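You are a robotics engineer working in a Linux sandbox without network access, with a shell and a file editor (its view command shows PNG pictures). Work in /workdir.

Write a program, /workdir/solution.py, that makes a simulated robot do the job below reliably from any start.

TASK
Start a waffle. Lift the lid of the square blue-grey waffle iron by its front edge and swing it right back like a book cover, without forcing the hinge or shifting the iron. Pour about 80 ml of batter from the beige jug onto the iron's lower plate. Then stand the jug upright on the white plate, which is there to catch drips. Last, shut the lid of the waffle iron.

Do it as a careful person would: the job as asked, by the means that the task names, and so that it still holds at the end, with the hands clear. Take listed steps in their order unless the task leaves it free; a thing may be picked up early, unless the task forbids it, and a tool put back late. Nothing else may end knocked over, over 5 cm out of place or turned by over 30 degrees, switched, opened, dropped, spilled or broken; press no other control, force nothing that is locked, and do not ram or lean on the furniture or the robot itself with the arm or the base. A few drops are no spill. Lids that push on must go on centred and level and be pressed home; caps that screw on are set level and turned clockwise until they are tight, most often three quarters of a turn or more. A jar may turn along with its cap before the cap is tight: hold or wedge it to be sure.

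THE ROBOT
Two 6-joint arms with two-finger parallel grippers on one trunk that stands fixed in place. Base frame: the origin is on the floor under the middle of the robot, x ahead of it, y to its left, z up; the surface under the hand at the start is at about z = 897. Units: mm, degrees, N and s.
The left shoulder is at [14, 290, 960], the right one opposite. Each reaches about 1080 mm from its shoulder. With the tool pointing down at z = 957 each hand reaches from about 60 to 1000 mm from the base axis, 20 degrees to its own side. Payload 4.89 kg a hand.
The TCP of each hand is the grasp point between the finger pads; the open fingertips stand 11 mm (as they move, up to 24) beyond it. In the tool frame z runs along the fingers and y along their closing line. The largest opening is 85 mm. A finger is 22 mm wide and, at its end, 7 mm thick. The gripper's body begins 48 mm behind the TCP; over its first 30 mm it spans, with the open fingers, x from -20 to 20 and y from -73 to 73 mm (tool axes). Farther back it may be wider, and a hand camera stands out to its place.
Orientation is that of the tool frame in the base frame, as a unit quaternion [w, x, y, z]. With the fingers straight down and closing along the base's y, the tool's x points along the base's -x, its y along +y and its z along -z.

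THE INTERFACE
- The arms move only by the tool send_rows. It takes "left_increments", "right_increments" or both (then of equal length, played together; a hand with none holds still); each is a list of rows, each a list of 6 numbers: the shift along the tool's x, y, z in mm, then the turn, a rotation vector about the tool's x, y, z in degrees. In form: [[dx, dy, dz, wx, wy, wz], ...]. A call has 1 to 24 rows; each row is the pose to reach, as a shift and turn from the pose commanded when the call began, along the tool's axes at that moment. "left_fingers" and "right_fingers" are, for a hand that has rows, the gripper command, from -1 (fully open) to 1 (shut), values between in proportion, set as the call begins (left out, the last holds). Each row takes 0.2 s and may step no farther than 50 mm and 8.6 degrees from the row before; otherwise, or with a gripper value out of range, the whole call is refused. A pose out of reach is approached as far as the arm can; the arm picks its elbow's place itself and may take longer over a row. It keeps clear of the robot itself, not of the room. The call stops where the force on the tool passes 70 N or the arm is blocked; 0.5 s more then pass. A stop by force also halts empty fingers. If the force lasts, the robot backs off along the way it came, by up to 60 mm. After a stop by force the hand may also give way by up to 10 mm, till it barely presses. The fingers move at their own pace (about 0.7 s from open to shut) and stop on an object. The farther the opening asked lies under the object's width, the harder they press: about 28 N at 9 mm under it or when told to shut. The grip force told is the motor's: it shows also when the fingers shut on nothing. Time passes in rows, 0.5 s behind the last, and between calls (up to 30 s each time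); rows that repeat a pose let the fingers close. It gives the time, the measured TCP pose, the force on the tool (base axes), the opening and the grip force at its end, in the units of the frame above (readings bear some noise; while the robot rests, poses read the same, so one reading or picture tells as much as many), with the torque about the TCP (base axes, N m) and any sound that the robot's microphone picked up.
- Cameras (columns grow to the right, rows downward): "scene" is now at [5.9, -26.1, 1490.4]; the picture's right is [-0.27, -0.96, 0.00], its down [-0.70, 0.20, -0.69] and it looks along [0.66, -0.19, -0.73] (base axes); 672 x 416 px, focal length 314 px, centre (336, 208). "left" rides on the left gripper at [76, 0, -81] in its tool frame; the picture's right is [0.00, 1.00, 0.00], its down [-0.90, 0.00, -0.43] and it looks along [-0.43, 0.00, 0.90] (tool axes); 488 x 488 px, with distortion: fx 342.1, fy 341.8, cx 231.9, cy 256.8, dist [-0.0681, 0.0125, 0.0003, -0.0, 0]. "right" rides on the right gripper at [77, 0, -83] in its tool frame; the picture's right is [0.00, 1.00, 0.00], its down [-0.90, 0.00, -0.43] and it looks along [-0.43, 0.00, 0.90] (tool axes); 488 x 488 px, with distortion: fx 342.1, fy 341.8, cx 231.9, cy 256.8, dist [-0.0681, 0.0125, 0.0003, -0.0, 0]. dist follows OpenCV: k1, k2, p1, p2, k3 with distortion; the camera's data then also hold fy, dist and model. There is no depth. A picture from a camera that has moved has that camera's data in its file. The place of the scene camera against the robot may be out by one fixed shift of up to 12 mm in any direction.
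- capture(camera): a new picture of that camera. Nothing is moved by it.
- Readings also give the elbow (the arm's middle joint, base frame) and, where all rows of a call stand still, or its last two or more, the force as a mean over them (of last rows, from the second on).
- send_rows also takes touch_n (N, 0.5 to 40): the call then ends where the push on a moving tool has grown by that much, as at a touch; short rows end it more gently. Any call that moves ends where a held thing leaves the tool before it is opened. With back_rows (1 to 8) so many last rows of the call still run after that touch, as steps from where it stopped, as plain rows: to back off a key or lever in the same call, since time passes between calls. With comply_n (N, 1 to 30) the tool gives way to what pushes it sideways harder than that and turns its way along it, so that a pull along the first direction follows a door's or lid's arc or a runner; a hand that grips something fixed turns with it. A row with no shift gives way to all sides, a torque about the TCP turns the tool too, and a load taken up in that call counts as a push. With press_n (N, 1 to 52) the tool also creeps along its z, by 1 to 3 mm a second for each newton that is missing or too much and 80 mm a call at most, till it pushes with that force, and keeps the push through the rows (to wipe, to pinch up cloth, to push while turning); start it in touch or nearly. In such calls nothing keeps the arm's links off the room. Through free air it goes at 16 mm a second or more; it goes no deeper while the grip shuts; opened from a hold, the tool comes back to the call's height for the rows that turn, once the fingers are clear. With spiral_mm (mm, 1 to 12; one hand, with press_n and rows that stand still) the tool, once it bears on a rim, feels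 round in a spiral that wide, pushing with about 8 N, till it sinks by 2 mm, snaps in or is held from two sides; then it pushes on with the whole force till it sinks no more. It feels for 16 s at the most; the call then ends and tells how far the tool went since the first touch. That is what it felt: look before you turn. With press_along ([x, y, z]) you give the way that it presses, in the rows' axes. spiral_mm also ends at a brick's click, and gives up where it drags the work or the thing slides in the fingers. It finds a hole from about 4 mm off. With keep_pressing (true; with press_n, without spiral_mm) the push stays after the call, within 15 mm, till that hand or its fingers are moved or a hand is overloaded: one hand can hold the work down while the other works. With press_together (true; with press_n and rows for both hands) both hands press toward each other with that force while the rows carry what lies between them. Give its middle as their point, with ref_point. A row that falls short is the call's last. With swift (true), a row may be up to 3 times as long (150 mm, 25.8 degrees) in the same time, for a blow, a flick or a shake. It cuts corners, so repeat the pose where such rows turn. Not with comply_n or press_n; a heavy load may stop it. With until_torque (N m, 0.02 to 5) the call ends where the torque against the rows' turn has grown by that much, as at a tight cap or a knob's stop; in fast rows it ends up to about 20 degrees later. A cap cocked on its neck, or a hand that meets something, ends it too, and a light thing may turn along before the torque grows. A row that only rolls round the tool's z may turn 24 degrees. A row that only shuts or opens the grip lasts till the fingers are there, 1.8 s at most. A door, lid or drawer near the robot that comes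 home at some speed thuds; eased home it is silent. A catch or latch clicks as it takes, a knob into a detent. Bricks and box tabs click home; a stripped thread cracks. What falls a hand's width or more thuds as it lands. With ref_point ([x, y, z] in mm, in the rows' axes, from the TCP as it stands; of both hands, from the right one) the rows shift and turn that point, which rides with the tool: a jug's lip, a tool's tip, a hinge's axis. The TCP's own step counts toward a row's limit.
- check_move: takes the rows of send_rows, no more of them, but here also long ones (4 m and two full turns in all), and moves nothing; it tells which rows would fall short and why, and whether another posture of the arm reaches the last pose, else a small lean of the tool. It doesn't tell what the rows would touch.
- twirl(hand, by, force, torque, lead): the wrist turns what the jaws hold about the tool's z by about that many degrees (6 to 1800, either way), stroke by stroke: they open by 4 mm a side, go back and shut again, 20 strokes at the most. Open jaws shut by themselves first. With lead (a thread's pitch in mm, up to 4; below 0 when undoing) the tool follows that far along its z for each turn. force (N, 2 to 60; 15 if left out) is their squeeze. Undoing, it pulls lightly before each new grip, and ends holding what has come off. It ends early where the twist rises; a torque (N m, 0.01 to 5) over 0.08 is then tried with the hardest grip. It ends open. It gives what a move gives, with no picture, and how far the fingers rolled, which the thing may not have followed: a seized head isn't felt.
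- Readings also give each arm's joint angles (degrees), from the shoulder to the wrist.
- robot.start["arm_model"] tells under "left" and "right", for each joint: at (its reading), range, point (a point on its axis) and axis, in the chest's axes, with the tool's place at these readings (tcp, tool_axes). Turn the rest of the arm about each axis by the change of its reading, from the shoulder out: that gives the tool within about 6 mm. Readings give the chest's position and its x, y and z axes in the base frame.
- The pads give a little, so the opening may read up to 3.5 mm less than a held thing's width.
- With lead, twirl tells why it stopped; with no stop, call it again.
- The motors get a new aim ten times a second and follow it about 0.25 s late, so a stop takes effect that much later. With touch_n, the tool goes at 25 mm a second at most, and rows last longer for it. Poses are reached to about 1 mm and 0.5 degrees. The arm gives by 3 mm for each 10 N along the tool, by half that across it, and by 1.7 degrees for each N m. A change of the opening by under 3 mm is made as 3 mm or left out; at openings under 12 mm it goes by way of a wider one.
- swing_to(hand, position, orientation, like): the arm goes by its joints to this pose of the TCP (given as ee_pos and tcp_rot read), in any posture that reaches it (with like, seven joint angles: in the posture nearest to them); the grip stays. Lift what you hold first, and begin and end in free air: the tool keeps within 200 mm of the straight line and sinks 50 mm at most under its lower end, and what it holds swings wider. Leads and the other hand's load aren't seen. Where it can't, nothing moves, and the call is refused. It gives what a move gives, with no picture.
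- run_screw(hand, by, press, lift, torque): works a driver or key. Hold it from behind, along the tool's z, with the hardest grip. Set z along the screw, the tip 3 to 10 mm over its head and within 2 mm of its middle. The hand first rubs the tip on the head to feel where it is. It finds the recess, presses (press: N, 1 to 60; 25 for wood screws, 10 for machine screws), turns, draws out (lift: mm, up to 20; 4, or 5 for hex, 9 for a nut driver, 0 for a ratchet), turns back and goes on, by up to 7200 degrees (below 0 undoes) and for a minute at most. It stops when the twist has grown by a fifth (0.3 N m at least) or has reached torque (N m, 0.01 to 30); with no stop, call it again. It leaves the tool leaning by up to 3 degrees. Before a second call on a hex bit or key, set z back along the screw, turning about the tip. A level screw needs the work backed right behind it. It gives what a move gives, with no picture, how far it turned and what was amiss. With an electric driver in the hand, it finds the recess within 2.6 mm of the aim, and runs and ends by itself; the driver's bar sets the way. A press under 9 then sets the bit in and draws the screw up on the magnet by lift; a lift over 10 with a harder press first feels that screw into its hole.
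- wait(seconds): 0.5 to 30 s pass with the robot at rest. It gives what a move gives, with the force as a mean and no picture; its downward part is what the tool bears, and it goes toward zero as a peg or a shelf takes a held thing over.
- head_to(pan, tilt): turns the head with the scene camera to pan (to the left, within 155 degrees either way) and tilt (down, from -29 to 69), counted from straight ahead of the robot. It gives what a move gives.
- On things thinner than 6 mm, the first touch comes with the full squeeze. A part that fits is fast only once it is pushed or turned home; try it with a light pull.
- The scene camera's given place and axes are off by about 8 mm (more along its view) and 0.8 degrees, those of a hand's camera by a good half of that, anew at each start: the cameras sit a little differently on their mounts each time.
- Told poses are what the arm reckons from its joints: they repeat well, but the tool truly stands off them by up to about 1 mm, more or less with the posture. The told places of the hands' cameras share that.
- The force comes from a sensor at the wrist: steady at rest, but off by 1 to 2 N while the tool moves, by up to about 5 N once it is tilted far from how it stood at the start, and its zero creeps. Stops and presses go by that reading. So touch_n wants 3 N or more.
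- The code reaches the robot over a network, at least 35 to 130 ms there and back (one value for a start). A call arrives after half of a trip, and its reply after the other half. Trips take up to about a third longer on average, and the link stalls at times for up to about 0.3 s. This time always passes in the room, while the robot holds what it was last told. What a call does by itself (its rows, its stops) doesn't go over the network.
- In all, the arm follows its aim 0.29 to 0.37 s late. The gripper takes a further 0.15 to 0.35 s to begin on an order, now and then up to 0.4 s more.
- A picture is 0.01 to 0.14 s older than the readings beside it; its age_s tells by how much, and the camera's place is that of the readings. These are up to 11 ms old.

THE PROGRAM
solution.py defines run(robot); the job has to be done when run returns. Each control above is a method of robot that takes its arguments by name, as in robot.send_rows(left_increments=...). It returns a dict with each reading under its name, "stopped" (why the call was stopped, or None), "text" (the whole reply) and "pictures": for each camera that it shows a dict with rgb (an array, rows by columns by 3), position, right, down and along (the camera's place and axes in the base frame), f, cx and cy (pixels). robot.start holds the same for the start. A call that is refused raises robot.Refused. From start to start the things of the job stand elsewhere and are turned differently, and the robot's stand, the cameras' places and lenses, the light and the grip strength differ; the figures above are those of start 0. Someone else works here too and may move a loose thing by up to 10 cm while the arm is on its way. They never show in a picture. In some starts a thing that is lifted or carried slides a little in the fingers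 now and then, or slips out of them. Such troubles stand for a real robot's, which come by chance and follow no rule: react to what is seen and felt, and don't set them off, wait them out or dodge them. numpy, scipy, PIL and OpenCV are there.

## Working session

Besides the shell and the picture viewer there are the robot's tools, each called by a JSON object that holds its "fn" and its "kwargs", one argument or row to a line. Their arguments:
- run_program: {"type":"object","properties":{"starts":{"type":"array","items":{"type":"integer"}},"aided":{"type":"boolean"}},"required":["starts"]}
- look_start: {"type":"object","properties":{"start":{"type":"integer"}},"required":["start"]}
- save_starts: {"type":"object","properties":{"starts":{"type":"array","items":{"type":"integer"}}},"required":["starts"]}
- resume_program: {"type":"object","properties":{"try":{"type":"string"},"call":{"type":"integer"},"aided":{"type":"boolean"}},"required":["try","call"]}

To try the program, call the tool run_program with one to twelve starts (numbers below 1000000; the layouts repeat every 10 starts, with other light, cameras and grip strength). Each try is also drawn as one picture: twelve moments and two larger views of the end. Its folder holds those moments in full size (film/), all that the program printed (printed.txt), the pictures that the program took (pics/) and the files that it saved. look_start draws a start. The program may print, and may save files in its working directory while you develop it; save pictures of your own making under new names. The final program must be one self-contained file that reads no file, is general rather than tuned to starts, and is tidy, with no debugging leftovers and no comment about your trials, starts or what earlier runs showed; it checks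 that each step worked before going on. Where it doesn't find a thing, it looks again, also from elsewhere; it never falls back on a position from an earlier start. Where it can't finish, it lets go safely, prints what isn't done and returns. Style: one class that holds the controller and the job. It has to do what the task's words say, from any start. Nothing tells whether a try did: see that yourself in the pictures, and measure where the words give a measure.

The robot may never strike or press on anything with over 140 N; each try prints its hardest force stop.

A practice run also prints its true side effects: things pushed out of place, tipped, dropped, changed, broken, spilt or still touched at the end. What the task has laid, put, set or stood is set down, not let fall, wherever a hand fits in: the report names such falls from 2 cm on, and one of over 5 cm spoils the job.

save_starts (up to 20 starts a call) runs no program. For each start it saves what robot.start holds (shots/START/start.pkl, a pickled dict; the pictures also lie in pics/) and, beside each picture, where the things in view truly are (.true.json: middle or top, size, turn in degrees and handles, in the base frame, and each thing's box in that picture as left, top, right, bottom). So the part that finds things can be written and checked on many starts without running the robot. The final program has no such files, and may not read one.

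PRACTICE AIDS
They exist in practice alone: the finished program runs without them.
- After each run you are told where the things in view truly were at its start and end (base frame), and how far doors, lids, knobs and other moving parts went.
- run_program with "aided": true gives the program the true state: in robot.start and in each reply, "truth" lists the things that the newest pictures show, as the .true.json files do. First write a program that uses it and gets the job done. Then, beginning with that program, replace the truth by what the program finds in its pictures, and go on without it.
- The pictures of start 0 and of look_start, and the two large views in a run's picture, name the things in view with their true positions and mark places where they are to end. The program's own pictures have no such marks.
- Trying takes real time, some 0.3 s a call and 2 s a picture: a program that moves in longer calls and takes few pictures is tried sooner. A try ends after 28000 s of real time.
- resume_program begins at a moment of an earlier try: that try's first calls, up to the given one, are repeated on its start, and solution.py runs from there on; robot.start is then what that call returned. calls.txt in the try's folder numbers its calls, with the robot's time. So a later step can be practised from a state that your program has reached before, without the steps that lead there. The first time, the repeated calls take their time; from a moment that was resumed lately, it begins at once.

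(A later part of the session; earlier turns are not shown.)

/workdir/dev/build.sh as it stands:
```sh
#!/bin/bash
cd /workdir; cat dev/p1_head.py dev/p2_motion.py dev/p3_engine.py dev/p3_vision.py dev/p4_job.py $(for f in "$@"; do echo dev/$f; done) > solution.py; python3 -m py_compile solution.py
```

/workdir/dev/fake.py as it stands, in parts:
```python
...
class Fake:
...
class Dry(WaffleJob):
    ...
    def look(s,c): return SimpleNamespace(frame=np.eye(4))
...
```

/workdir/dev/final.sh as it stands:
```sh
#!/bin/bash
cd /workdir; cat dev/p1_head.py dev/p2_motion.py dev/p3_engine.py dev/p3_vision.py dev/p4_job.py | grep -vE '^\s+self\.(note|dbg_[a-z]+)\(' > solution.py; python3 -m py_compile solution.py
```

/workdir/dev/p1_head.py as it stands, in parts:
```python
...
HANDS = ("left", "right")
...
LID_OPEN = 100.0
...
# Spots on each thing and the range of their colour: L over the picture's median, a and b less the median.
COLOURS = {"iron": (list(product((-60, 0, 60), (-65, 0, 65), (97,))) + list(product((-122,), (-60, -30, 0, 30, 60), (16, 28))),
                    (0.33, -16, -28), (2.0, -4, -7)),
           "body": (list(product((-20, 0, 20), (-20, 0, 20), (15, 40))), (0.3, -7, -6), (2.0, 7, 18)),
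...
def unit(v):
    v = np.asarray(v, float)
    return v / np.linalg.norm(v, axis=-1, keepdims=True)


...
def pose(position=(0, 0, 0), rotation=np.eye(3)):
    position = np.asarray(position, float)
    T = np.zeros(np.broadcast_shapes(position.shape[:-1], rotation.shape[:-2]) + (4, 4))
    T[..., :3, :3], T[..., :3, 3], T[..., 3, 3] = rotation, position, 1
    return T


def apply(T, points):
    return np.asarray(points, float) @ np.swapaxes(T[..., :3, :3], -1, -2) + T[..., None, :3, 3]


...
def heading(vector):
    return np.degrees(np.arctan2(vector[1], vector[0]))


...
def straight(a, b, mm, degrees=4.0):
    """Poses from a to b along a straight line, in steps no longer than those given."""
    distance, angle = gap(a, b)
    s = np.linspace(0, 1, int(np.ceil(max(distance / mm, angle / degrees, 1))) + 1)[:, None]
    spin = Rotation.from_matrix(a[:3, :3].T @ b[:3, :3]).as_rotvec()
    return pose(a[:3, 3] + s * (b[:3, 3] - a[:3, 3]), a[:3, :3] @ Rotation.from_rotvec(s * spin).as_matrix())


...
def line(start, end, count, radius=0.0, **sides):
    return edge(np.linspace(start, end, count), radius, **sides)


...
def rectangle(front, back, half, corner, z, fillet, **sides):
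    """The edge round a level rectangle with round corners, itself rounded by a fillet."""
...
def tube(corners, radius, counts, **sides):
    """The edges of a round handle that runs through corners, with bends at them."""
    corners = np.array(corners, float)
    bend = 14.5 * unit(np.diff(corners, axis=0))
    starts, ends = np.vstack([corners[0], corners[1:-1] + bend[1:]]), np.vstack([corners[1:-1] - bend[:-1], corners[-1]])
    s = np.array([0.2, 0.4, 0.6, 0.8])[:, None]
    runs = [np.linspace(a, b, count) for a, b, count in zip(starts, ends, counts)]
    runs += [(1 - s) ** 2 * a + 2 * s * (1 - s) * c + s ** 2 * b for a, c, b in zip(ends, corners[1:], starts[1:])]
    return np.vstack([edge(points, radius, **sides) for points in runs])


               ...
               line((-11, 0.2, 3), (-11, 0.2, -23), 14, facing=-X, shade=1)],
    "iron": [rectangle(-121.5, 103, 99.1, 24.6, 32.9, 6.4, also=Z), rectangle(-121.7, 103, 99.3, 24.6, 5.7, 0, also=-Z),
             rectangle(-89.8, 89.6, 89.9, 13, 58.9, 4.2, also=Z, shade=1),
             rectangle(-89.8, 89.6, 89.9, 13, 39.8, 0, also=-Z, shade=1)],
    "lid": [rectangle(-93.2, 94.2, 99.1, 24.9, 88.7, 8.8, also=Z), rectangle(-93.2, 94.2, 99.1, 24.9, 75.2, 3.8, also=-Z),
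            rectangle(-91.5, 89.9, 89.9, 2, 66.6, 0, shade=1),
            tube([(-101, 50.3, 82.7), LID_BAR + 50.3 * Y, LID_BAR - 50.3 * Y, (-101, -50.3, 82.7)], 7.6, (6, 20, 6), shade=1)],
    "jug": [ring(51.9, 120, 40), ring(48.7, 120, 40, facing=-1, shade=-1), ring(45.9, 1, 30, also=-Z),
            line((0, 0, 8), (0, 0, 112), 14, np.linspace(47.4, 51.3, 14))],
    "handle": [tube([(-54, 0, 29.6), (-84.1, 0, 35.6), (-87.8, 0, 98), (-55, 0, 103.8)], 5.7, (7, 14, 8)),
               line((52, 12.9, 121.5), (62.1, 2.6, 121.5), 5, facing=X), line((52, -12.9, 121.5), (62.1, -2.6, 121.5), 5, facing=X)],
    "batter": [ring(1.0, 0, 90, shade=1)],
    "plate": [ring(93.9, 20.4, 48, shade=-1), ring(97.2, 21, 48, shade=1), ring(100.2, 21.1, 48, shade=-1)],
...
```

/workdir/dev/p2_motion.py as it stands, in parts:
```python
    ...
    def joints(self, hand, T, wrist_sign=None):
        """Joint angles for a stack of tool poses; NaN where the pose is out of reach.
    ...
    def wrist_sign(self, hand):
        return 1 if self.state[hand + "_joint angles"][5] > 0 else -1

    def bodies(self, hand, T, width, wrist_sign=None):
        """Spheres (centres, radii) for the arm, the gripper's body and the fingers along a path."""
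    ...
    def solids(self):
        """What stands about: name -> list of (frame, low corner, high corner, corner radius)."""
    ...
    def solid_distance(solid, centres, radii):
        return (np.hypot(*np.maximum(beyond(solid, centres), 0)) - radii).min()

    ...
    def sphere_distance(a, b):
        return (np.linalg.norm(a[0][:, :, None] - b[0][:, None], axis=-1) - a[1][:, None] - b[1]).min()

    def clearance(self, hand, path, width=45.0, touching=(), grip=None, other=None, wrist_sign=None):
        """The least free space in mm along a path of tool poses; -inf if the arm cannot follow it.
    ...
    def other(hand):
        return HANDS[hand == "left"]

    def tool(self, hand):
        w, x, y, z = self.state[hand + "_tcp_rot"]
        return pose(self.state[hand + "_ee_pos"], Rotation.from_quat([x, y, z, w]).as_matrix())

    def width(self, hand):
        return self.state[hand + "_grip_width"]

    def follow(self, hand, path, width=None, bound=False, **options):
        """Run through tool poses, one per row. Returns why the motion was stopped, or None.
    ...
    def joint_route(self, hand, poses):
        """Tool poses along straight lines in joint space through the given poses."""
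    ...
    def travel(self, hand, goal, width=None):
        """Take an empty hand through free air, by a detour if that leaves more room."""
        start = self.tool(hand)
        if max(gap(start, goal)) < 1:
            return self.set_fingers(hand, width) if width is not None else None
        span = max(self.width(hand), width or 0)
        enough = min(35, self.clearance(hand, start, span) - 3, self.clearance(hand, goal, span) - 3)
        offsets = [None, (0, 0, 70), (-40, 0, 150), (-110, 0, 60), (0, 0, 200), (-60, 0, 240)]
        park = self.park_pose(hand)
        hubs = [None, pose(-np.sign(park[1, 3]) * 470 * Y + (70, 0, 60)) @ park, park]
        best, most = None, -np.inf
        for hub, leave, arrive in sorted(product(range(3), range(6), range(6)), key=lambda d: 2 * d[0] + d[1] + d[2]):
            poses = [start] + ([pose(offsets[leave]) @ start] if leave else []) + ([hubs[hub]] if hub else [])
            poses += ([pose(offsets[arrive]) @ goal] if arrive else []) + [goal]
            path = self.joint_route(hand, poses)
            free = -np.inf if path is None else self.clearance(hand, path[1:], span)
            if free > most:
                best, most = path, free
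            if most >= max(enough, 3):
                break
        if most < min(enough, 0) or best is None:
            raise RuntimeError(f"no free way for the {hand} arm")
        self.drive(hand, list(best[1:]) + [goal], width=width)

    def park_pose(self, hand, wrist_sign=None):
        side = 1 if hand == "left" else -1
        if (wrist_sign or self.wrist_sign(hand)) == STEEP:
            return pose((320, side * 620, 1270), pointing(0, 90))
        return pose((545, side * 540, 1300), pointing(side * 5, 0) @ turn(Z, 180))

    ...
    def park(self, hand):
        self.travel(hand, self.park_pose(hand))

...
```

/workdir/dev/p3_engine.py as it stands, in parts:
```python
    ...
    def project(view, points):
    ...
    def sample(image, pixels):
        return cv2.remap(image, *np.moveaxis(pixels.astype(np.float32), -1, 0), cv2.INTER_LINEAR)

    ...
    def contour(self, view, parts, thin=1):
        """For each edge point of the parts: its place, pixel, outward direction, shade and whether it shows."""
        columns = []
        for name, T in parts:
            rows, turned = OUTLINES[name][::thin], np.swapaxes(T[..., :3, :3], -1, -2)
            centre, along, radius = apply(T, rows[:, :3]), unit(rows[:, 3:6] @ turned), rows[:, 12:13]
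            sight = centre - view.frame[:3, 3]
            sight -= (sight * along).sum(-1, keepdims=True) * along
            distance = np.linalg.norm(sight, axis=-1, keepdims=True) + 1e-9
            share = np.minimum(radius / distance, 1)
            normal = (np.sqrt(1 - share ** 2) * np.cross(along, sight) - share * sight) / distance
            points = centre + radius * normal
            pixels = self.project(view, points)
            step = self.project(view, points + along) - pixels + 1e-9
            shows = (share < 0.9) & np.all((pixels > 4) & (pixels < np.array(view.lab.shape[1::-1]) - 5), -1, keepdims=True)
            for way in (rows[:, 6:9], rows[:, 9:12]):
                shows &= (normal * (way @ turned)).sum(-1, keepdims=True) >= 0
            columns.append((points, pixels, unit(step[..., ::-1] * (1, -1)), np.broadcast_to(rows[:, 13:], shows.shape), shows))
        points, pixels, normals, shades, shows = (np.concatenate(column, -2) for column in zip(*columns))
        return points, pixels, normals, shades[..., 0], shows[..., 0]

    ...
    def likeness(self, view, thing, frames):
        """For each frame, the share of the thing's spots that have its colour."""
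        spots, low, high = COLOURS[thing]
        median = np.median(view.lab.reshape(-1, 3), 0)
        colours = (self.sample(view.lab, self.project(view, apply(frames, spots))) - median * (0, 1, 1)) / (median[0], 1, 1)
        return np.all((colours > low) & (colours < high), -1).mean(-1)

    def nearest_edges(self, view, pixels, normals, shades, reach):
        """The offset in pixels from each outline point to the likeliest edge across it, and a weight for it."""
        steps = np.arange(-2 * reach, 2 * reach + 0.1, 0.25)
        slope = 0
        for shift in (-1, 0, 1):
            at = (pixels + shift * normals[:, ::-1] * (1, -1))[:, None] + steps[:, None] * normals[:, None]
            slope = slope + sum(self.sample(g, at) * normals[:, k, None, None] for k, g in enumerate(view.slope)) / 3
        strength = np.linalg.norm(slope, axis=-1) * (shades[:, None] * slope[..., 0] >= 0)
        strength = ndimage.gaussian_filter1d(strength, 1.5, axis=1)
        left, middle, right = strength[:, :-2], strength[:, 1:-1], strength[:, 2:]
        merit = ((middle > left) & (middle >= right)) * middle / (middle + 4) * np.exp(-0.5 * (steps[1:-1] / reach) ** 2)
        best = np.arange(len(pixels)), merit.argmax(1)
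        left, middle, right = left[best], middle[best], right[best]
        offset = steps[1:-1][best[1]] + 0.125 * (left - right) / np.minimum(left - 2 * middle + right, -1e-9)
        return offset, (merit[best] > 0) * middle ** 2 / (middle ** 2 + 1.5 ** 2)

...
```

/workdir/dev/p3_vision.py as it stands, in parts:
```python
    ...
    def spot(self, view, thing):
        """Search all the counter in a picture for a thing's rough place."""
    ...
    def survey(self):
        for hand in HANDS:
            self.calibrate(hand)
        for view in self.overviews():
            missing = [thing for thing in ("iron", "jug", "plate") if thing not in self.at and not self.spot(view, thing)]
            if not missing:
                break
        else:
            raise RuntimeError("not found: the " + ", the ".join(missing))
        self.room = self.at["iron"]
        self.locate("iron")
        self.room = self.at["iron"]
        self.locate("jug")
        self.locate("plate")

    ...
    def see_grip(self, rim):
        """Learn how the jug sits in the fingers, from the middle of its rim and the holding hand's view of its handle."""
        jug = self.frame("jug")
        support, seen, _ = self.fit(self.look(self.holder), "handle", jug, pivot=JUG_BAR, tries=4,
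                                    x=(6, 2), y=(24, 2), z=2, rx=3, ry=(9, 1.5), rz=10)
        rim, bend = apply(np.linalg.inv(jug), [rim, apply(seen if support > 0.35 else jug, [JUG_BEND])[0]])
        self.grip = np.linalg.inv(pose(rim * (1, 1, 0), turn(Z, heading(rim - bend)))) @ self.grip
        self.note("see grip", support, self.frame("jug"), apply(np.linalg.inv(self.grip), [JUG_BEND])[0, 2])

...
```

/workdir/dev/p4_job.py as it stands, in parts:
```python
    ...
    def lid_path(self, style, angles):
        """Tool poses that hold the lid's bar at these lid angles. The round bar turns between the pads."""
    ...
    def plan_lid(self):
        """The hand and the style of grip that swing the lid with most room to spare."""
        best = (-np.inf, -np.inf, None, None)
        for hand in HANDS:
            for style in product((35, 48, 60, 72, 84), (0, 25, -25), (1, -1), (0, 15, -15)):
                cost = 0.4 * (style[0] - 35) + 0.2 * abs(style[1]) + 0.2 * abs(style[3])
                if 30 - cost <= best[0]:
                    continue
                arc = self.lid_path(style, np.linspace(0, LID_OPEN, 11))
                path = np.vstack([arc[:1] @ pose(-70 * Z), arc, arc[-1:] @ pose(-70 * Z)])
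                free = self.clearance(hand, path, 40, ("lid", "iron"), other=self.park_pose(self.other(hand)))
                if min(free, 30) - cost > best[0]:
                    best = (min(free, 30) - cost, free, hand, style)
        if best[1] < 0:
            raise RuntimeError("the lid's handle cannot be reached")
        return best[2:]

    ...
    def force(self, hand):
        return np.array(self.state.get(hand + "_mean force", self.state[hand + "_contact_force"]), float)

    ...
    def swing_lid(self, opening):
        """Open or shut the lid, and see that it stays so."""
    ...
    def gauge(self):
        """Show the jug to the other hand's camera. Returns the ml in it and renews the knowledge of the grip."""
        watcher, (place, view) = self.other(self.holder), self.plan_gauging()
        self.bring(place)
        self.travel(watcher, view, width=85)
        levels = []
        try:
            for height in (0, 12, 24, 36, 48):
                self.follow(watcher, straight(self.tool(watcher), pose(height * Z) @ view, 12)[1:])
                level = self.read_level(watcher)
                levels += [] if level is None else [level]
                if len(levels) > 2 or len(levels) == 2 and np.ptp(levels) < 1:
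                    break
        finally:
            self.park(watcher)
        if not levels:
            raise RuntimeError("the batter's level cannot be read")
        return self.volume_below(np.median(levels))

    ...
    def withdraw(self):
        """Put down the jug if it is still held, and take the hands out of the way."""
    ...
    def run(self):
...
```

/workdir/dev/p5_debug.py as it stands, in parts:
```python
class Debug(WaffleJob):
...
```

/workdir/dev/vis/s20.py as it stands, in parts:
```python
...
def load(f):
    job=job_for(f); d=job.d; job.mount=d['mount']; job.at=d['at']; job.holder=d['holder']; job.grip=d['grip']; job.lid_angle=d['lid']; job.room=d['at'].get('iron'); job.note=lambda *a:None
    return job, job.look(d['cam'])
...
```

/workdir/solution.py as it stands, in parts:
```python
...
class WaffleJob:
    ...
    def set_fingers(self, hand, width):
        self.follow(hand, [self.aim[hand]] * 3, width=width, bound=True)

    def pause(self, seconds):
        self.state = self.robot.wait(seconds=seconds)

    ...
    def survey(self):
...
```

```bash
cd /workdir; python3 - <<'EOF'
def sub(p,pairs):
    s=open(p).read()
    for a,b in pairs:
        assert s.count(a)==1,(p,a)
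        s=s.replace(a,b)
    open(p,'w').write(s)
sub('dev/p1_head.py',[
('''COLOURS = {"iron": (list(product((-60, 0, 60), (-65, 0, 65), (97,))) + list(product((-122,), (-60, -30, 0, 30, 60), (16, 28))),
                    (0.33, -16, -28), (2.0, -4, -7)),''','''COLOURS = {"iron": (list(product((-60, 0, 60), (-65, 0, 65), (97,)))
                    + list(product((-122,), (-60, -30, 0, 30, 60), (16, 28))), (0.33, -16, -28), (2.0, -4, -7)),'''),
('''    starts, ends = np.vstack([corners[0], corners[1:-1] + bend[1:]]), np.vstack([corners[1:-1] - bend[:-1], corners[-1]])
''','''    starts = np.vstack([corners[0], corners[1:-1] + bend[1:]])
    ends = np.vstack([corners[1:-1] - bend[:-1], corners[-1]])
'''),
('''    "iron": [rectangle(-121.5, 103, 99.1, 24.6, 32.9, 6.4, also=Z), rectangle''','''    "iron": [rectangle(-121.5, 103, 99.1, 24.6, 32.9, 6.4, also=Z),
             rectangle'''),
('''    "lid": [rectangle(-93.2, 94.2, 99.1, 24.9, 88.7, 8.8, also=Z), rectangle''','''    "lid": [rectangle(-93.2, 94.2, 99.1, 24.9, 88.7, 8.8, also=Z),
            rectangle'''),
('''(-101, -50.3, 82.7)], 7.6, (6, 20, 6), shade=1)],''','''(-101, -50.3, 82.7)],
                 7.6, (6, 20, 6), shade=1)],'''),
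('''5, facing=X), line((52, -12.9''','''5, facing=X),
               line((52, -12.9'''),
])
sub('dev/p3_engine.py',[
('''            shows = (share < 0.9) & np.all((pixels > 4) & (pixels < np.array(view.lab.shape[1::-1]) - 5), -1, keepdims=True)
''','''            size = np.array(view.lab.shape[1::-1])
            shows = (share < 0.9) & np.all((pixels > 4) & (pixels < size - 5), -1, keepdims=True)
'''),
('''            columns.append((points, pixels, unit(step[..., ::-1] * (1, -1)), np.broadcast_to(rows[:, 13:], shows.shape), shows))
''','''            shades = np.broadcast_to(rows[:, 13:], shows.shape)
            columns.append((points, pixels, unit(step[..., ::-1] * (1, -1)), shades, shows))
'''),
('''        colours = (self.sample(view.lab, self.project(view, apply(frames, spots))) - median * (0, 1, 1)) / (median[0], 1, 1)
''','''        colours = self.sample(view.lab, self.project(view, apply(frames, spots)))
        colours = (colours - median * (0, 1, 1)) / (median[0], 1, 1)
'''),
('''        merit = ((middle > left) & (middle >= right)) * middle / (middle + 4) * np.exp(-0.5 * (steps[1:-1] / reach) ** 2)
''','''        peak = (middle > left) & (middle >= right)
        merit = peak * middle / (middle + 4) * np.exp(-0.5 * (steps[1:-1] / reach) ** 2)
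'''),
])
sub('dev/p3_vision.py',[
('''            missing = [thing for thing in ("iron", "jug", "plate") if thing not in self.at and not self.spot(view, thing)]
''','''            missing = [thing for thing in ("iron", "jug", "plate") if not (thing in self.at or self.spot(view, thing))]
'''),
('''"""Learn how the jug sits in the fingers, from the middle of its rim and the holding hand's view of its handle."""''','''"""Learn how the jug sits in the fingers, from its rim's middle and the holding hand's view of its handle."""'''),
])
EOF
dev/final.sh; awk 'length>120{print FILENAME": "FNR": "length": "$0}' solution.py; (python3 dev/fake.py 1000 1040 > /tmp/f1.txt &  python3 dev/fake.py 20 60 > /tmp/f2.txt; wait); grep -c . /tmp/f1.txt /tmp/f2.txt; grep -h FAIL /tmp/f1.txt /tmp/f2.txt | cut -c1-330
```

```text
/tmp/f1.txt:40
/tmp/f2.txt:40
1013 [-192. -392.] 76 [-231.   51.] lid l (35, 0, 1, 0) | jug 16 r -90 az -14 | gauge 0 0 | gauge 0 0 | gauge 0 0 | FAIL Stopped, as the lid's handle cannot be reached. Not done: shut the lid. 101 287 2.0
1021 [-236. -391.] -117 [-215.  -10.] lid l (35, 0, 1, 0) | jug 30 r 90 az -27 | gauge 0 30 | gauge 0 30 | gauge 0 30 | FAIL Stopped, as the lid's handle cannot be reached. Not done: shut the lid. 108 288 1.6
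1028 [-189. -281.] 122 [-231.    3.] lid l (35, 0, 1, 0) | jug 26 r -90 az 32 | gauge 0 30 | gauge 0 0 | gauge 0 0 | FAIL Stopped, as the lid's handle cannot be reached. Not done: shut the lid. 99 281 1.7
```

```bash
cd /workdir; cat > dev/why4.py <<'EOF'
import sys
exec(open('/workdir/dev/fake.py').read().split("if __name__")[0])
np.set_printoptions(precision=0,suppress=True)
class D(Dry):
    def plan_lid(s):
        if s.lid_angle>50:
            print('jug',(s.at['jug']-s.at['iron'])[:3,3],round(heading(s.at['jug'][:3,0])),'iron',s.at['iron'][:2,3])
            R=[]
            for hand in HANDS:
              for style in product((35,48,60,72,84,95),(0,25,-25,40,-40),(1,-1),(0,15,-15,28,-28)):
                arc=s.lid_path(style,np.linspace(0,LID_OPEN,11)); path=np.vstack([arc[:1]@pose(-70*Z),arc,arc[-1:]@pose(-70*Z)])
                R.append((s.clearance(hand,path,40,("lid","iron"),other=s.park_pose(s.other(hand))),hand,style))
            R.sort(reverse=True); 
            for r in R[:7]: print('  ',round(r[0]),r[1:])
            print('   pitch 84 reach', [(h,sum(r[0]>-1e9 for r in R if r[1]==h and r[2][0]==84)) for h in HANDS])
            raise RuntimeError
        return super().plan_lid()
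for n in map(int,sys.argv[1:]):
    d=D(Fake(n)); d.log=[]; d.run()
EOF
python3 dev/why4.py 1013 1021 1028 | grep -vE "Poured|Stopped"
```

```text
jug [-242.   56.    8.] 120 iron [720.  50.]
   11 ('left', (95, 25, 1, -28))
   11 ('left', (95, 25, -1, -28))
   10 ('left', (95, 25, -1, 28))
   10 ('left', (95, 25, 1, 28))
   9 ('right', (95, -25, -1, -15))
   9 ('left', (95, -25, -1, -15))
   9 ('right', (95, -25, 1, -15))
   pitch 84 reach [('left', np.int64(46)), ('right', np.int64(34))]
jug [-227.  -11.    8.] -60 iron [770. 100.]
   12 ('left', (95, -40, -1, 28))
   10 ('left', (84, -40, -1, 28))
   7 ('left', (72, -40, -1, 28))
   7 ('left', (95, -25, -1, 28))
   7 ('left', (95, -25, 1, 28))
   6 ('left', (60, -40, -1, 28))
   5 ('left', (48, -40, -1, 28))
   pitch 84 reach [('left', np.int64(46)), ('right', np.int64(24))]
jug [-243.    3.    8.] 90 iron [770.  50.]
   15 ('left', (95, -40, -1, 28))
   13 ('left', (95, 25, 1, -28))
   13 ('left', (95, 25, -1, -28))
   10 ('left', (84, -40, -1, 28))
   10 ('left', (95, -25, 1, 28))
   10 ('left', (95, -25, -1, 28))
   8 ('left', (95, -40, -1, 15))
   pitch 84 reach [('left', np.int64(40)), ('right', np.int64(30))]
```

```bash
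cd /workdir; python3 - <<'EOF'
p='dev/p4_job.py'; s=open(p).read()
for a,b in [('best = (-np.inf, -np.inf, None, None)\n        for hand in HANDS:\n            for style in product((35, 48, 60, 72, 84)','best = (-np.inf, None, None)\n        for hand in HANDS:\n            for style in product((35, 48, 60, 72, 84, 93)'),
('''                if min(free, 30) - cost > best[0]:
                    best = (min(free, 30) - cost, free, hand, style)
        if best[1] < 0:
            raise RuntimeError("the lid's handle cannot be reached")
        return best[2:]''','''                if free > 0 and min(free, 30) - cost > best[0]:
                    best = (min(free, 30) - cost, hand, style)
        if best[1] is None:
            raise RuntimeError("the lid's handle cannot be reached")
        return best[1:]''')]:
    assert s.count(a)==1,a
    s=s.replace(a,b)
open(p,'w').write(s)
EOF
(python3 dev/fake.py 1000 1060 > /tmp/f1.txt &  python3 dev/fake.py 1060 1120 > /tmp/f2.txt; wait); grep -c . /tmp/f1.txt /tmp/f2.txt; grep -h FAIL /tmp/f1.txt /tmp/f2.txt | cut -c1-330; cat /tmp/f1.txt /tmp/f2.txt | grep -oE "\| lid [lr] \([^)]*\)" | sort | uniq -c | sort -rn | awk '{printf "%s %s %s%s%s%s; ", $1,$4,$5,$6,$7,$8}'
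```

```text
/tmp/f1.txt:60
/tmp/f2.txt:60
1021 [-236. -391.] -117 [-215.  -10.] lid l (35, 0, 1, 0) | jug 30 r 90 az -27 | gauge 0 30 | gauge 0 30 | gauge 0 30 | FAIL Stopped, as the lid's handle cannot be reached. Not done: shut the lid. 108 288 1.5
1045 [-186. -311.] 92 [-229.   71.] lid l (35, 0, 1, -15) | jug 16 r -90 az 2 | gauge 0 0 | gauge 0 0 | gauge 0 0 | FAIL Stopped, as no free way for the right arm. Not done: stand the jug on the plate; shut the lid. | FAIL Not done: taking the hands away (no free way for the right arm). 96 257 2.1
1048 [-199. -377.] 78 [-218.    9.] lid l (35, 0, 1, 0) | jug 24 r -90 az -12 | gauge 0 0 | gauge 0 0 | gauge 0 0 | FAIL Stopped, as the lid's handle cannot be reached. Not done: shut the lid. 100 278 1.8
1053 [-186. -310.] 108 [-224.   -5.] lid l (35, 0, 1, 0) | jug 6 r -90 az 18 | gauge 0 30 | gauge 0 0 | gauge 0 0 | FAIL Stopped, as the lid's handle cannot be reached. Not done: shut the lid. 100 284 2.8
1059 [-228. -303.] 32 [-243.   26.] lid l (35, 0, 1, 0) | jug 22 l -90 az -58 | gauge 0 -60 | FAIL Stopped, as no free way for the right arm. Not done: pour the batter; stand the jug on the plate; shut the lid. | FAIL Not done: taking the hands away (no free way for the right arm). 60 154 1.6
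1067 [-237. -176.] -89 [-233.  115.] lid l (35, 0, 1, 0) | jug 19 r 100 az 11 | gauge 0 30 | gauge 0 30 | gauge 0 30 | FAIL Stopped, as no free way for the right arm. Not done: stand the jug on the plate; shut the lid. | FAIL Not done: taking the hands away (no free way for the right arm). 98 266 2.2
1076 [-236. -341.] 78 [-223.   62.] lid l (35, 0, 1, 0) | jug 29 r -90 az -12 | gauge 0 0 | gauge 0 0 | gauge 0 0 | FAIL Stopped, as no free way for the right arm. Not done: stand the jug on the plate; shut the lid. | FAIL Not done: taking the hands away (no free way for the right arm). 96 257 1.7
1106 [-185. -223.] 115 [-222.   33.] lid l (35, 0, 1, 0) | jug 24 r -90 az 25 | gauge 0 30 | gauge 0 0 | gauge 0 0 | FAIL Stopped, as no free way for the right arm. Not done: stand the jug on the plate; shut the lid. | FAIL Not done: taking the hands away (no free way for the right arm). 93 241 2.1
1115 [-176. -245.] 82 [-226.   -0.] lid l (35, 0, 1, 0) | jug 29 r -90 az -8 | gauge 0 0 | gauge 0 0 | gauge 0 0 | FAIL Stopped, as the lid's handle cannot be reached. Not done: shut the lid. 100 273 2.1
23 l (60,0,-1,0); 11 l (60,0,-1,-15); 8 r (48,0,-1,-15); 7 l (48,25,-1,0); 6 l (93,0,1,-15); 6 l (48,25,-1,-15); 5 r (48,0,-1,0); 5 r (35,0,-1,0); 4 l (93,0,1,0); 4 l (93,0,-1,0); 4 l (48,-25,1,15); 3 l (93,25,1,-15); 3 l (93,0,-1,15); 2 l (93,-25,-1,15); 2 l (72,0,-1,0); 2 l (60,25,-1,-15); 2 l (48,-25,-1,15); 1 r (35,0,-1,-15); 1 l (93,25,-1,-15); 1 l (93,0,-1,-15); 1 l (93,-25,1,15); 1 l (84,25,1,-15); 1 l (84,0,1,0); 1 l (84,-25,-1,15); 1 l (72,25,1,-15); 1 l (72,0,-1,-15); 1 l (60,25,1,-15); 1 l (60,25,-1,0); 1 l (60,-25,-1,15); 1 l (48,25,1,-15); 1 l (35,-25,1,15); 
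```

```bash
cd /workdir; cat > dev/why5.py <<'EOF'
import sys,traceback
exec(open('/workdir/dev/fake.py').read().split("if __name__")[0])
np.set_printoptions(precision=0,suppress=True,linewidth=200)
class D(Dry):
    def travel(s,hand,goal,width=None):
        try: return super().travel(hand,goal,width)
        except RuntimeError:
            st=s.tool(hand); span=max(s.width(hand),width or 0)
            print([f.name for f in traceback.extract_stack()[-6:-1]],hand,'holder',s.holder,'sign',s.wrist_sign(hand))
            print('  start',st[:3,3],st[:3,2]*100,s.joints(hand,st[None])[0],round(s.clearance(hand,st,span)),'goal',goal[:3,3],s.joints(hand,goal[None])[0],round(s.clearance(hand,goal,span)),'iron',s.at['iron'][:2,3], 'other',s.aim[s.other(hand)][:3,3])
            for o in [(0,0,10),(0,0,30),(0,0,70),(-40,0,150),(-110,0,60),(0,0,200)]:
                T=pose(o)@st; print('   ',o,s.joints(hand,T[None])[0],np.round(s.clearance(hand,T,span)))
            raise SystemExit
for n in map(int,sys.argv[1:]):
    d=D(Fake(n)); d.log=[]
    try: d.run()
    except SystemExit: pass
EOF
python3 dev/why5.py 1045 1059 1067 1076 1106 | grep -vE "Poured|Stopped"
```

```text
['<module>', 'run', 'place_jug', 'set_wrist', 'park'] right holder None sign -1
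  start [428.  97. 995.] [97. 26.  0.] [  57.   22.  109.   41. -132.   96.] 20 goal [ 545. -540. 1300.] [-53. -22. 106.  -7. -42.   0.] 39 iron [720. 100.] other [ 320.  620. 1270.]
    (0, 0, 10) [  57.   21.  109.   40. -132.   96.] 20.0
    (0, 0, 30) [  57.   19.  108.   37. -132.   96.] 20.0
    (0, 0, 70) [  57.   16.  105.   31. -132.   96.] 20.0
    (-40, 0, 150) [  61.   10.  100.   20. -136.   96.] -20.0
    (-110, 0, 60) [  70.   15.  109.   33. -145.   96.] -47.0
    (0, 0, 200) [  57.   10.   93.   12. -132.   96.] 20.0
['<lambda>', 'with_jug', 'pour', 'gauge', 'park'] right holder left sign 1Traceback (most recent call last):
  File "/workdir/dev/why5.py", line 6, in travel
    try: return super().travel(hand,goal,width)
                ~~~~~~~~~~~~~~^^^^^^^^^^^^^^^^^
  File "<string>", line 447, in travel
RuntimeError: no free way for the right arm

During handling of the above exception, another exception occurred:

Traceback (most recent call last):
  File "/workdir/dev/why5.py", line 16, in <module>
    try: d.run()
         ~~~~~^^
  File "<string>", line 1312, in run
  File "<string>", line 1307, in <lambda>
  File "<string>", line 1178, in with_jug
  File "<string>", line 1244, in pour
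  File "<string>", line 1200, in gauge
  File "<string>", line 471, in park
  File "/workdir/dev/why5.py", line 10, in travel
    print('  start',st[:3,3],st[:3,2]*100,s.joints(hand,st[None])[0],round(s.clearance(hand,st,span)),'goal',goal[:3,3],s.joints(hand,goal[None])[0],round(s.clearance(hand,goal,span)),'iron',s.at['iron'][:2,3], 'other',s.aim[s.other(hand)][:3,3])
                                                                     ~~~~~^^^^^^^^^^^^^^^^^^^^^^^^^^^
OverflowError: cannot convert float infinity to integer
```

```bash
cd /workdir; cat > dev/why5.py <<'EOF'
import sys,traceback
exec(open('/workdir/dev/fake.py').read().split("if __name__")[0])
np.set_printoptions(precision=0,suppress=True,linewidth=200)
class D(Dry):
    def limits(s,hand,path,span):
        parts=s.bodies(hand,path,span); out=[]
        far=list(s.bodies(s.other(hand),s.aim[s.other(hand)][None],85).values())
        own=parts["arm"][0][:,:-4],parts["arm"][1][:-4]
        for part,sp in parts.items():
            for name,sol in s.solids().items(): out.append((min(s.solid_distance(x,*sp) for x in sol)-15*(part=='arm'),part,name))
            out+=[(min(s.sphere_distance(sp,f)-20 for f in far),part,'other'),(s.solid_distance((np.eye(4),(-200,-110,0),(110,110,1700),0),*sp),part,'trunk')]
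            if part!='arm': out.append((s.sphere_distance(sp,own)+15,part,'own'))
        return [(int(a),b,c) for a,b,c in sorted(out)[:2]]
    def travel(s,hand,goal,width=None):
        try: return super().travel(hand,goal,width)
        except RuntimeError:
            st=s.tool(hand); span=max(s.width(hand),width or 0)
            print([f.name for f in traceback.extract_stack()[-5:-1]],hand,'holder',s.holder,'sign',s.wrist_sign(hand))
            print('  start',st[:3,3],st[:3,2]*100,s.joints(hand,st[None])[0],np.round(s.clearance(hand,st,span)),'goal',goal[:3,3],s.joints(hand,goal[None])[0],'iron',s.at['iron'][:2,3],'jug',s.at['jug'][:2,3])
            for o in [(0,0,70),(0,0,200),(60,0,200),(0,0,300)]:
                T=pose(o)@st; p=s.joint_route(hand,[st,T,goal])
                if p is not None: print('   ',o,np.round(s.clearance(hand,p[1:],span)),s.limits(hand,p[1:],span))
            raise SystemExit
for n in map(int,sys.argv[1:]):
    d=D(Fake(n)); d.log=[]
    try: d.run()
    except SystemExit: pass
EOF
python3 dev/why5.py 1045 1059 1067 1076 1106 2>&1 | grep -vE "Poured|Stopped"; grep -n "JOINT_RANGE\|range" dev/p1_head.py | head -3; python3 -c "
import pickle; s=pickle.load(open('shots/0/start.pkl','rb')); print([j['range'] for j in s['arm_model']['right']['joints']] if 'joints' in s['arm_model']['right'] else s['arm_model']['right'])"
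```

```text
['run', 'place_jug', 'set_wrist', 'park'] right holder None sign -1
  start [428.  97. 995.] [97. 26.  0.] [  57.   22.  109.   41. -132.   96.] 20.0 goal [ 545. -540. 1300.] [-53. -22. 106.  -7. -42.   0.] iron [720. 100.] jug [481. 178.]
    (0, 0, 70) -13.0 [(-13, 'fingers', 'neighbours'), (21, 'hand', 'trunk')]
    (0, 0, 200) -13.0 [(-13, 'fingers', 'neighbours'), (15, 'fingers', 'jug')]
    (60, 0, 200) -13.0 [(-13, 'fingers', 'neighbours'), (8, 'fingers', 'jug')]
    (0, 0, 300) -9.0 [(-9, 'fingers', 'neighbours'), (11, 'fingers', 'jug')]
['with_jug', 'pour', 'gauge', 'park'] right holder left sign 1
  start [ 575.   99. 1226.] [-20.  12. -97.] [31. nan nan nan 78. 60.] -inf goal [ 320. -620. 1270.] [-62. -22.  88.  66.  90. -62.] iron [770. 100.] jug [ 542. -203.]
['run', 'place_jug', 'set_wrist', 'park'] right holder None sign -1
  start [403. 140. 997.] [87. 50. -2.] [  56.   20.  111.   40. -116.  -96.] 15.0 goal [ 545. -540. 1300.] [-53. -22. 106.  -7. -42.   0.] iron [720.   0.] jug [487. 115.]
    (0, 0, 70) -13.0 [(-13, 'fingers', 'neighbours'), (11, 'fingers', 'jug')]
    (0, 0, 200) -6.0 [(-5, 'fingers', 'neighbours'), (13, 'fingers', 'jug')]
    (60, 0, 200) -13.0 [(-13, 'fingers', 'neighbours'), (3, 'fingers', 'jug')]
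    (0, 0, 300) -1.0 [(-1, 'fingers', 'neighbours'), (12, 'fingers', 'jug')]
['run', 'place_jug', 'set_wrist', 'park'] right holder None sign -1
  start [434.  88. 995.] [97. 26. -0.] [  56.   21.  110.   42. -131.   97.] 23.0 goal [ 545. -540. 1300.] [-53. -22. 106.  -7. -42.   0.] iron [720. 100.] jug [487. 169.]
    (0, 0, 70) -13.0 [(-13, 'fingers', 'neighbours'), (21, 'fingers', 'jug')]
    (0, 0, 200) -12.0 [(-12, 'fingers', 'neighbours'), (15, 'fingers', 'jug')]
    (60, 0, 200) -13.0 [(-13, 'fingers', 'neighbours'), (8, 'fingers', 'jug')]
    (0, 0, 300) -7.0 [(-7, 'fingers', 'neighbours'), (10, 'fingers', 'jug')]
['run', 'place_jug', 'set_wrist', 'park'] right holder None sign -1
  start [434.  56. 995.] [97. 26.  0.] [  53.   18.  115.   43. -128.   97.] 23.0 goal [ 545. -540. 1300.] [-53. -22. 106.  -7. -42.   0.] iron [720. 100.] jug [487. 137.]
    (0, 0, 70) -13.0 [(-13, 'fingers', 'neighbours'), (21, 'fingers', 'jug')]
    (0, 0, 200) -0.0 [(0, 'fingers', 'neighbours'), (15, 'fingers', 'jug')]
    (60, 0, 200) -13.0 [(-13, 'fingers', 'neighbours'), (8, 'fingers', 'jug')]
    (0, 0, 300) 5.0 [(4, 'fingers', 'neighbours'), (9, 'fingers', 'jug')]
24:JOINT_RANGE = np.array([[-165, 165], [-90, 107], [14, 158], [-60, 235], [18, 162], [-168, 168]], float)
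53:# Spots on each thing and the range of their colour: L over the picture's median, a and b less the median.
{'at': [25.51, -7.12, 0.0, 72.61, 65.49, 89.91, 25.48], 'range': [[-170.0, 170.0], [-95.0, 112.0], [0.0, 0.0], [2.0, 164.0], [-66.0, 273.0], [-170.0, 170.0], [-175.0, 175.0]], 'point': [[60.0, -420.0, 0.0], [0.6, -295.5, 0.0], [0.6, -295.5, 0.0], [9.5, -436.4, 421.7], [331.4, -282.7, 584.4], [276.6, -168.1, 584.4], [366.8, -124.9, 484.3]], 'axis': [[0.0, 0.0, 1.0], [-0.4307, 0.9025, 0.0], [0.0, 0.0, 0.0], [-0.4307, 0.9025, 0.0], [0.4307, -0.9025, 0.0], [-0.9025, -0.4307, 0.0001], [-0.0007, 0.0014, -1.0]], 'slides': [False, False, False, False, False, False, False], 'tcp': [366.7, -124.7, 342.3], 'tool_axes': [[-1.0, -0.0006, 0.0007], [-0.0006, 1.0, 0.0014], [-0.0007, 0.0014, -1.0]]}
```

```bash
cd /workdir; python3 - <<'EOF'
def sub(p,pairs):
    s=open(p).read()
    for a,b in pairs:
        assert s.count(a)==1,(p,a)
        s=s.replace(a,b)
    open(p,'w').write(s)
sub('dev/p2_motion.py',[
('''        hubs = [None, pose(-np.sign(park[1, 3]) * 470 * Y + (70, 0, 60)) @ park, park]
''','''        hubs = [None] + [pose((x, -np.sign(park[1, 3]) * inward, z)) @ park
                         for x, inward, z in ((70, 470, 60), (0, 0, 0), (-10, 230, 60), (0, 400, 60))]
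'''),
('product(range(3), range(6), range(6))','product(range(5), range(6), range(6))')])
sub('dev/p4_job.py',[
('''                self.follow(watcher, straight(self.tool(watcher), pose(height * Z) @ view, 12)[1:])
''','''                if height and self.clearance(watcher, pose(height * Z) @ view, 85) > 0:
                    self.follow(watcher, straight(self.tool(watcher), pose(height * Z) @ view, 12)[1:])
''')])
EOF
(python3 dev/fake.py 1000 1130 > /tmp/f1.txt &  python3 dev/fake.py 0 140 > /tmp/f2.txt; wait); grep -c . /tmp/f1.txt /tmp/f2.txt; grep -h FAIL /tmp/f1.txt /tmp/f2.txt | cut -c1-260
```

```text
/tmp/f1.txt:130
/tmp/f2.txt:140
1021 [-236. -391.] -117 [-215.  -10.] lid l (35, 0, 1, 0) | jug 30 r 90 az -27 | gauge 0 30 | gauge 0 30 | gauge 0 30 | FAIL Stopped, as the lid's handle cannot be reached. Not done: shut the lid. 105 286 1.5
1048 [-199. -377.] 78 [-218.    9.] lid l (35, 0, 1, 0) | jug 24 r -90 az -12 | gauge 0 0 | gauge 0 0 | gauge 0 0 | FAIL Stopped, as the lid's handle cannot be reached. Not done: shut the lid. 97 276 1.4
1053 [-186. -310.] 108 [-224.   -5.] lid l (35, 0, 1, 0) | jug 6 r -90 az 18 | gauge 0 30 | gauge 0 0 | gauge 0 0 | FAIL Stopped, as the lid's handle cannot be reached. Not done: shut the lid. 96 280 2.3
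1115 [-176. -245.] 82 [-226.   -0.] lid l (35, 0, 1, 0) | jug 29 r -90 az -8 | gauge 0 0 | gauge 0 0 | gauge 0 0 | FAIL Stopped, as the lid's handle cannot be reached. Not done: shut the lid. 96 268 2.0
```

```bash
cd /workdir; sed -i 's/(1, -1), (0, 15, -15)):/(1, -1), (0, 15, -15, 24, -24)):/' dev/p4_job.py; grep -n "for style in" dev/p4_job.py; for n in 1021 1048 1053 1115; do python3 dev/fake.py $n $((n+1)) | cut -c1-220; done; python3 dev/fake.py 0 10 | grep -oE "lid [lr] \([^)]*\)" | tr '\n' ';'
dev/build.sh p5_debug.py; cat >> solution.py <<'EOF'

def run(robot):
    job = Debug(robot); job.LOUD = True
    job.survey()
    plan = job.plan_lid
    for style in ((93, 25, 1, -24), (93, -25, -1, 24)):
        job.plan_lid = plan
        job.swing_lid(True)
        arc = job.lid_path(style, np.linspace(0, LID_OPEN, 11))
        free = {h: job.clearance(h, np.vstack([arc[:1] @ pose(-70 * Z), arc, arc[-1:] @ pose(-70 * Z)]), 40, ("lid", "iron"), other=job.park_pose(job.other(h))) for h in HANDS}
        print(style, free)
        hand = max(free, key=free.get)
        if free[hand] < 0: continue
        job.plan_lid = lambda: (hand, style)
        back = job.back_off
        def back_off(hand, width, distance=70):
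            print('before', job.force(hand), (job.state['stopped'] or '')[:30]); job.set_fingers(hand, width); job.pause(0.5); print('opened', job.force(hand), job.width(hand)); job.look(hand); job.look('scene'); back(hand, width, distance)
        job.back_off = back_off
        job.swing_lid(False)
        job.back_off = back
    job.withdraw()
EOF
```

```text
17:            for style in product((35, 48, 60, 72, 84, 93), (0, 25, -25), (1, -1), (0, 15, -15, 24, -24)):
1021 [-236. -391.] -117 [-215.  -10.] lid l (35, 0, 1, 0) | jug 30 r 90 az -27 | gauge 0 30 | gauge 0 30 | gauge 0 30 | lid l (93, -25, -1, 24) 129 334 2.0
1048 [-199. -377.] 78 [-218.    9.] lid l (35, 0, 1, 0) | jug 24 r -90 az -12 | gauge 0 0 | gauge 0 0 | gauge 0 0 | lid l (93, 25, 1, -24) 122 328 2.0
1053 [-186. -310.] 108 [-224.   -5.] lid l (35, 0, 1, 0) | jug 6 r -90 az 18 | gauge 0 30 | gauge 0 0 | gauge 0 0 | lid l (93, -25, -1, 24) 120 331 3.1
1115 [-176. -245.] 82 [-226.   -0.] lid l (35, 0, 1, 0) | jug 29 r -90 az -8 | gauge 0 0 | gauge 0 0 | gauge 0 0 | lid l (93, -25, -1, 24) 120 318 2.4
lid l (35, 0, 1, 0);lid r (48, 0, -1, -15);lid l (35, 0, 1, 0);lid l (60, 0, -1, 0);lid l (35, 0, 1, 0);lid r (48, 0, -1, -24);lid l (35, 0, 1, 0);lid r (48, 0, -1, -15);lid l (35, 0, 1, 0);lid l (60, 0, -1, 0);lid l (35, 0, 1, 0);lid l (48, 25, 1, -24);lid l (35, 0, 1, 0);lid l (60, 0, -1, 0);lid l (35, 0, 1, 0);lid r (35, 0, -1, -24);lid l (35, 0, 1, 15);lid r (35, 0, -1, -24);lid l (35, 0, 1, 0);lid l (60, 0, -1, 0);
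```

{"fn": "run_program", "kwargs": {
  "starts": [9],
  "aided": true
}}

```text
start 9: the program ran to its end; ended at 271 s after 134 calls; force stops 0; side effects: none; picture: runs/027_start9/film.png
truly, at the start (base frame, mm): waffle iron lid middle [766.0, 100.0, 979.0], turned to -0.0 degrees (shut 0.0, open 100.0); batter jug middle [501.0, -47.0, 957.0], turned -130.0 degrees; waffle iron middle [761.0, 100.0, 929.0], turned -90.0 degrees; side plate middle [516.0, 246.0, 908.0], turned 5.0 degrees; citrus press ram middle [770.0, -230.0, 1161.0], slid to -0.0 (shut 0.0, open 70.0)
truly, at the end (base frame, mm): waffle iron lid middle [767.0, 100.0, 979.0], turned to -0.0 degrees (shut 0.0, open 100.0); batter jug middle [501.0, -47.0, 957.0], turned -130.0 degrees; waffle iron middle [762.0, 101.0, 929.0], turned -90.0 degrees; side plate middle [516.0, 246.0, 908.0], turned 5.0 degrees; sandwich middle [527.0, 469.0, 931.0], turned -90.0 degrees; soda bottle cap middle [710.0, -635.0, 1110.0], turned 90.0 degrees; sandwich board middle [530.0, 469.0, 903.0], turned -90.0 degrees
truly, parts that move: waffle iron lid turns from 0 (shut) to 100 (open) degrees: -0 at the start, -0 to 98.3 on the way, -0 at the end; citrus press ram slides from 0 (shut) to 70 (open) mm: -0 at the start, -0 to -0 on the way, -0 at the end; sandwich press switch turns from -7 (shut) to 7 (open) degrees: -7 at the start, -7 to -7 on the way, -7 at the end; citrus press lever turns from 0 (shut) to 90 (open) degrees: -0 at the start, -0 to -0 on the way, -0 at the end; sandwich press lid turns from 0 (shut) to 100 (open) degrees: -0 at the start, -0 to -0 on the way, -0 at the end; waffle iron switch turns from -25 (shut) to 25 (open) degrees: -25 at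 the start, -25 to -25 on the way, -25 at the end; tableware top drawer slides from 0 (shut) to 440 (open) mm: 0 at the start, 0 to 0 on the way, 0 at the end
17 inspect iron 0.63 -0.02 err [ 1.2  0.6 -0.1] yaw 0.1 lid true -0.0
22 inspect jug 0.69 0.49 err [-0.6  1.2  0. ] yaw 0.6 tilt 0.0 true 0
25 inspect plate 0.9 0 err [0.6 0.6]
   lid plan ('left', (35, 0, 1, 0))
30 confirm iron 0.54 -0.39 err [-0.2  1.3  1.7] yaw 0.3 lid true -0.0
85 confirm iron 0.79 97.99 err [1.3 0.1 0.9] yaw 0.3 lid true 97.8
   lid force 6.4 
(93, 25, 1, -24) {'left': np.float64(46.803264946732355), 'right': np.float64(-62.0)}
87 confirm iron 0.67 98.19 err [0.4 0.7 0.6] yaw 0.3 lid true 97.8
before [ 3.5 -0.8 -4.2] stopped in row 9 (left hand): 
opened [0.7 0.3 0.7] 34.3
146 confirm iron 0.64 -0.5 err [0.4 1.7 0.6] yaw 0.2 lid true -0.0
   lid force 10.7 [(98, -1, 0, 0), (96, -6, -1, 2), (93, -10, -1, 3), (90, -7, 2, 3), (87, 1, 0, 3), (83, 3, 0, 3), (78, 1, 1, 2), (72, 2, 1, 2), (66, 0, 1, 1), (60, -1, 1, 1), (54, 0, 2, 1), (48, -1, 2, 0), (42, 0, 3, 1), (36, -2, 3, 0), (30, -1, 0, 0), (24, 0, 0, 0), (18, 0, 0, -1), (12, -2, -1, -1), (6, -4, -1, -1)]
   lid plan ('left', (35, 0, 1, 0))
150 confirm iron 0.55 -0.3 err [0.1 1.3 1.7] yaw 0.1 lid true -0.0
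205 confirm iron 0.76 98.34 err [1.4 0.2 0.7] yaw 0.1 lid true 98.2
   lid force 5.7 
(93, -25, -1, 24) {'left': np.float64(62.82119931668704), 'right': -inf}
212 confirm iron 0.68 98.69 err [-0.2  0.2  0.7] yaw 0.1 lid true 98.2
before [-1.1 -0.1  0.7] stopped in row 17 (left hand):
opened [-2.8  1.   4.6] 33.5
266 confirm iron 0.62 -0.36 err [0.5 0.1 1. ] yaw -0.3 lid true -0.0
   lid force 3.9
```

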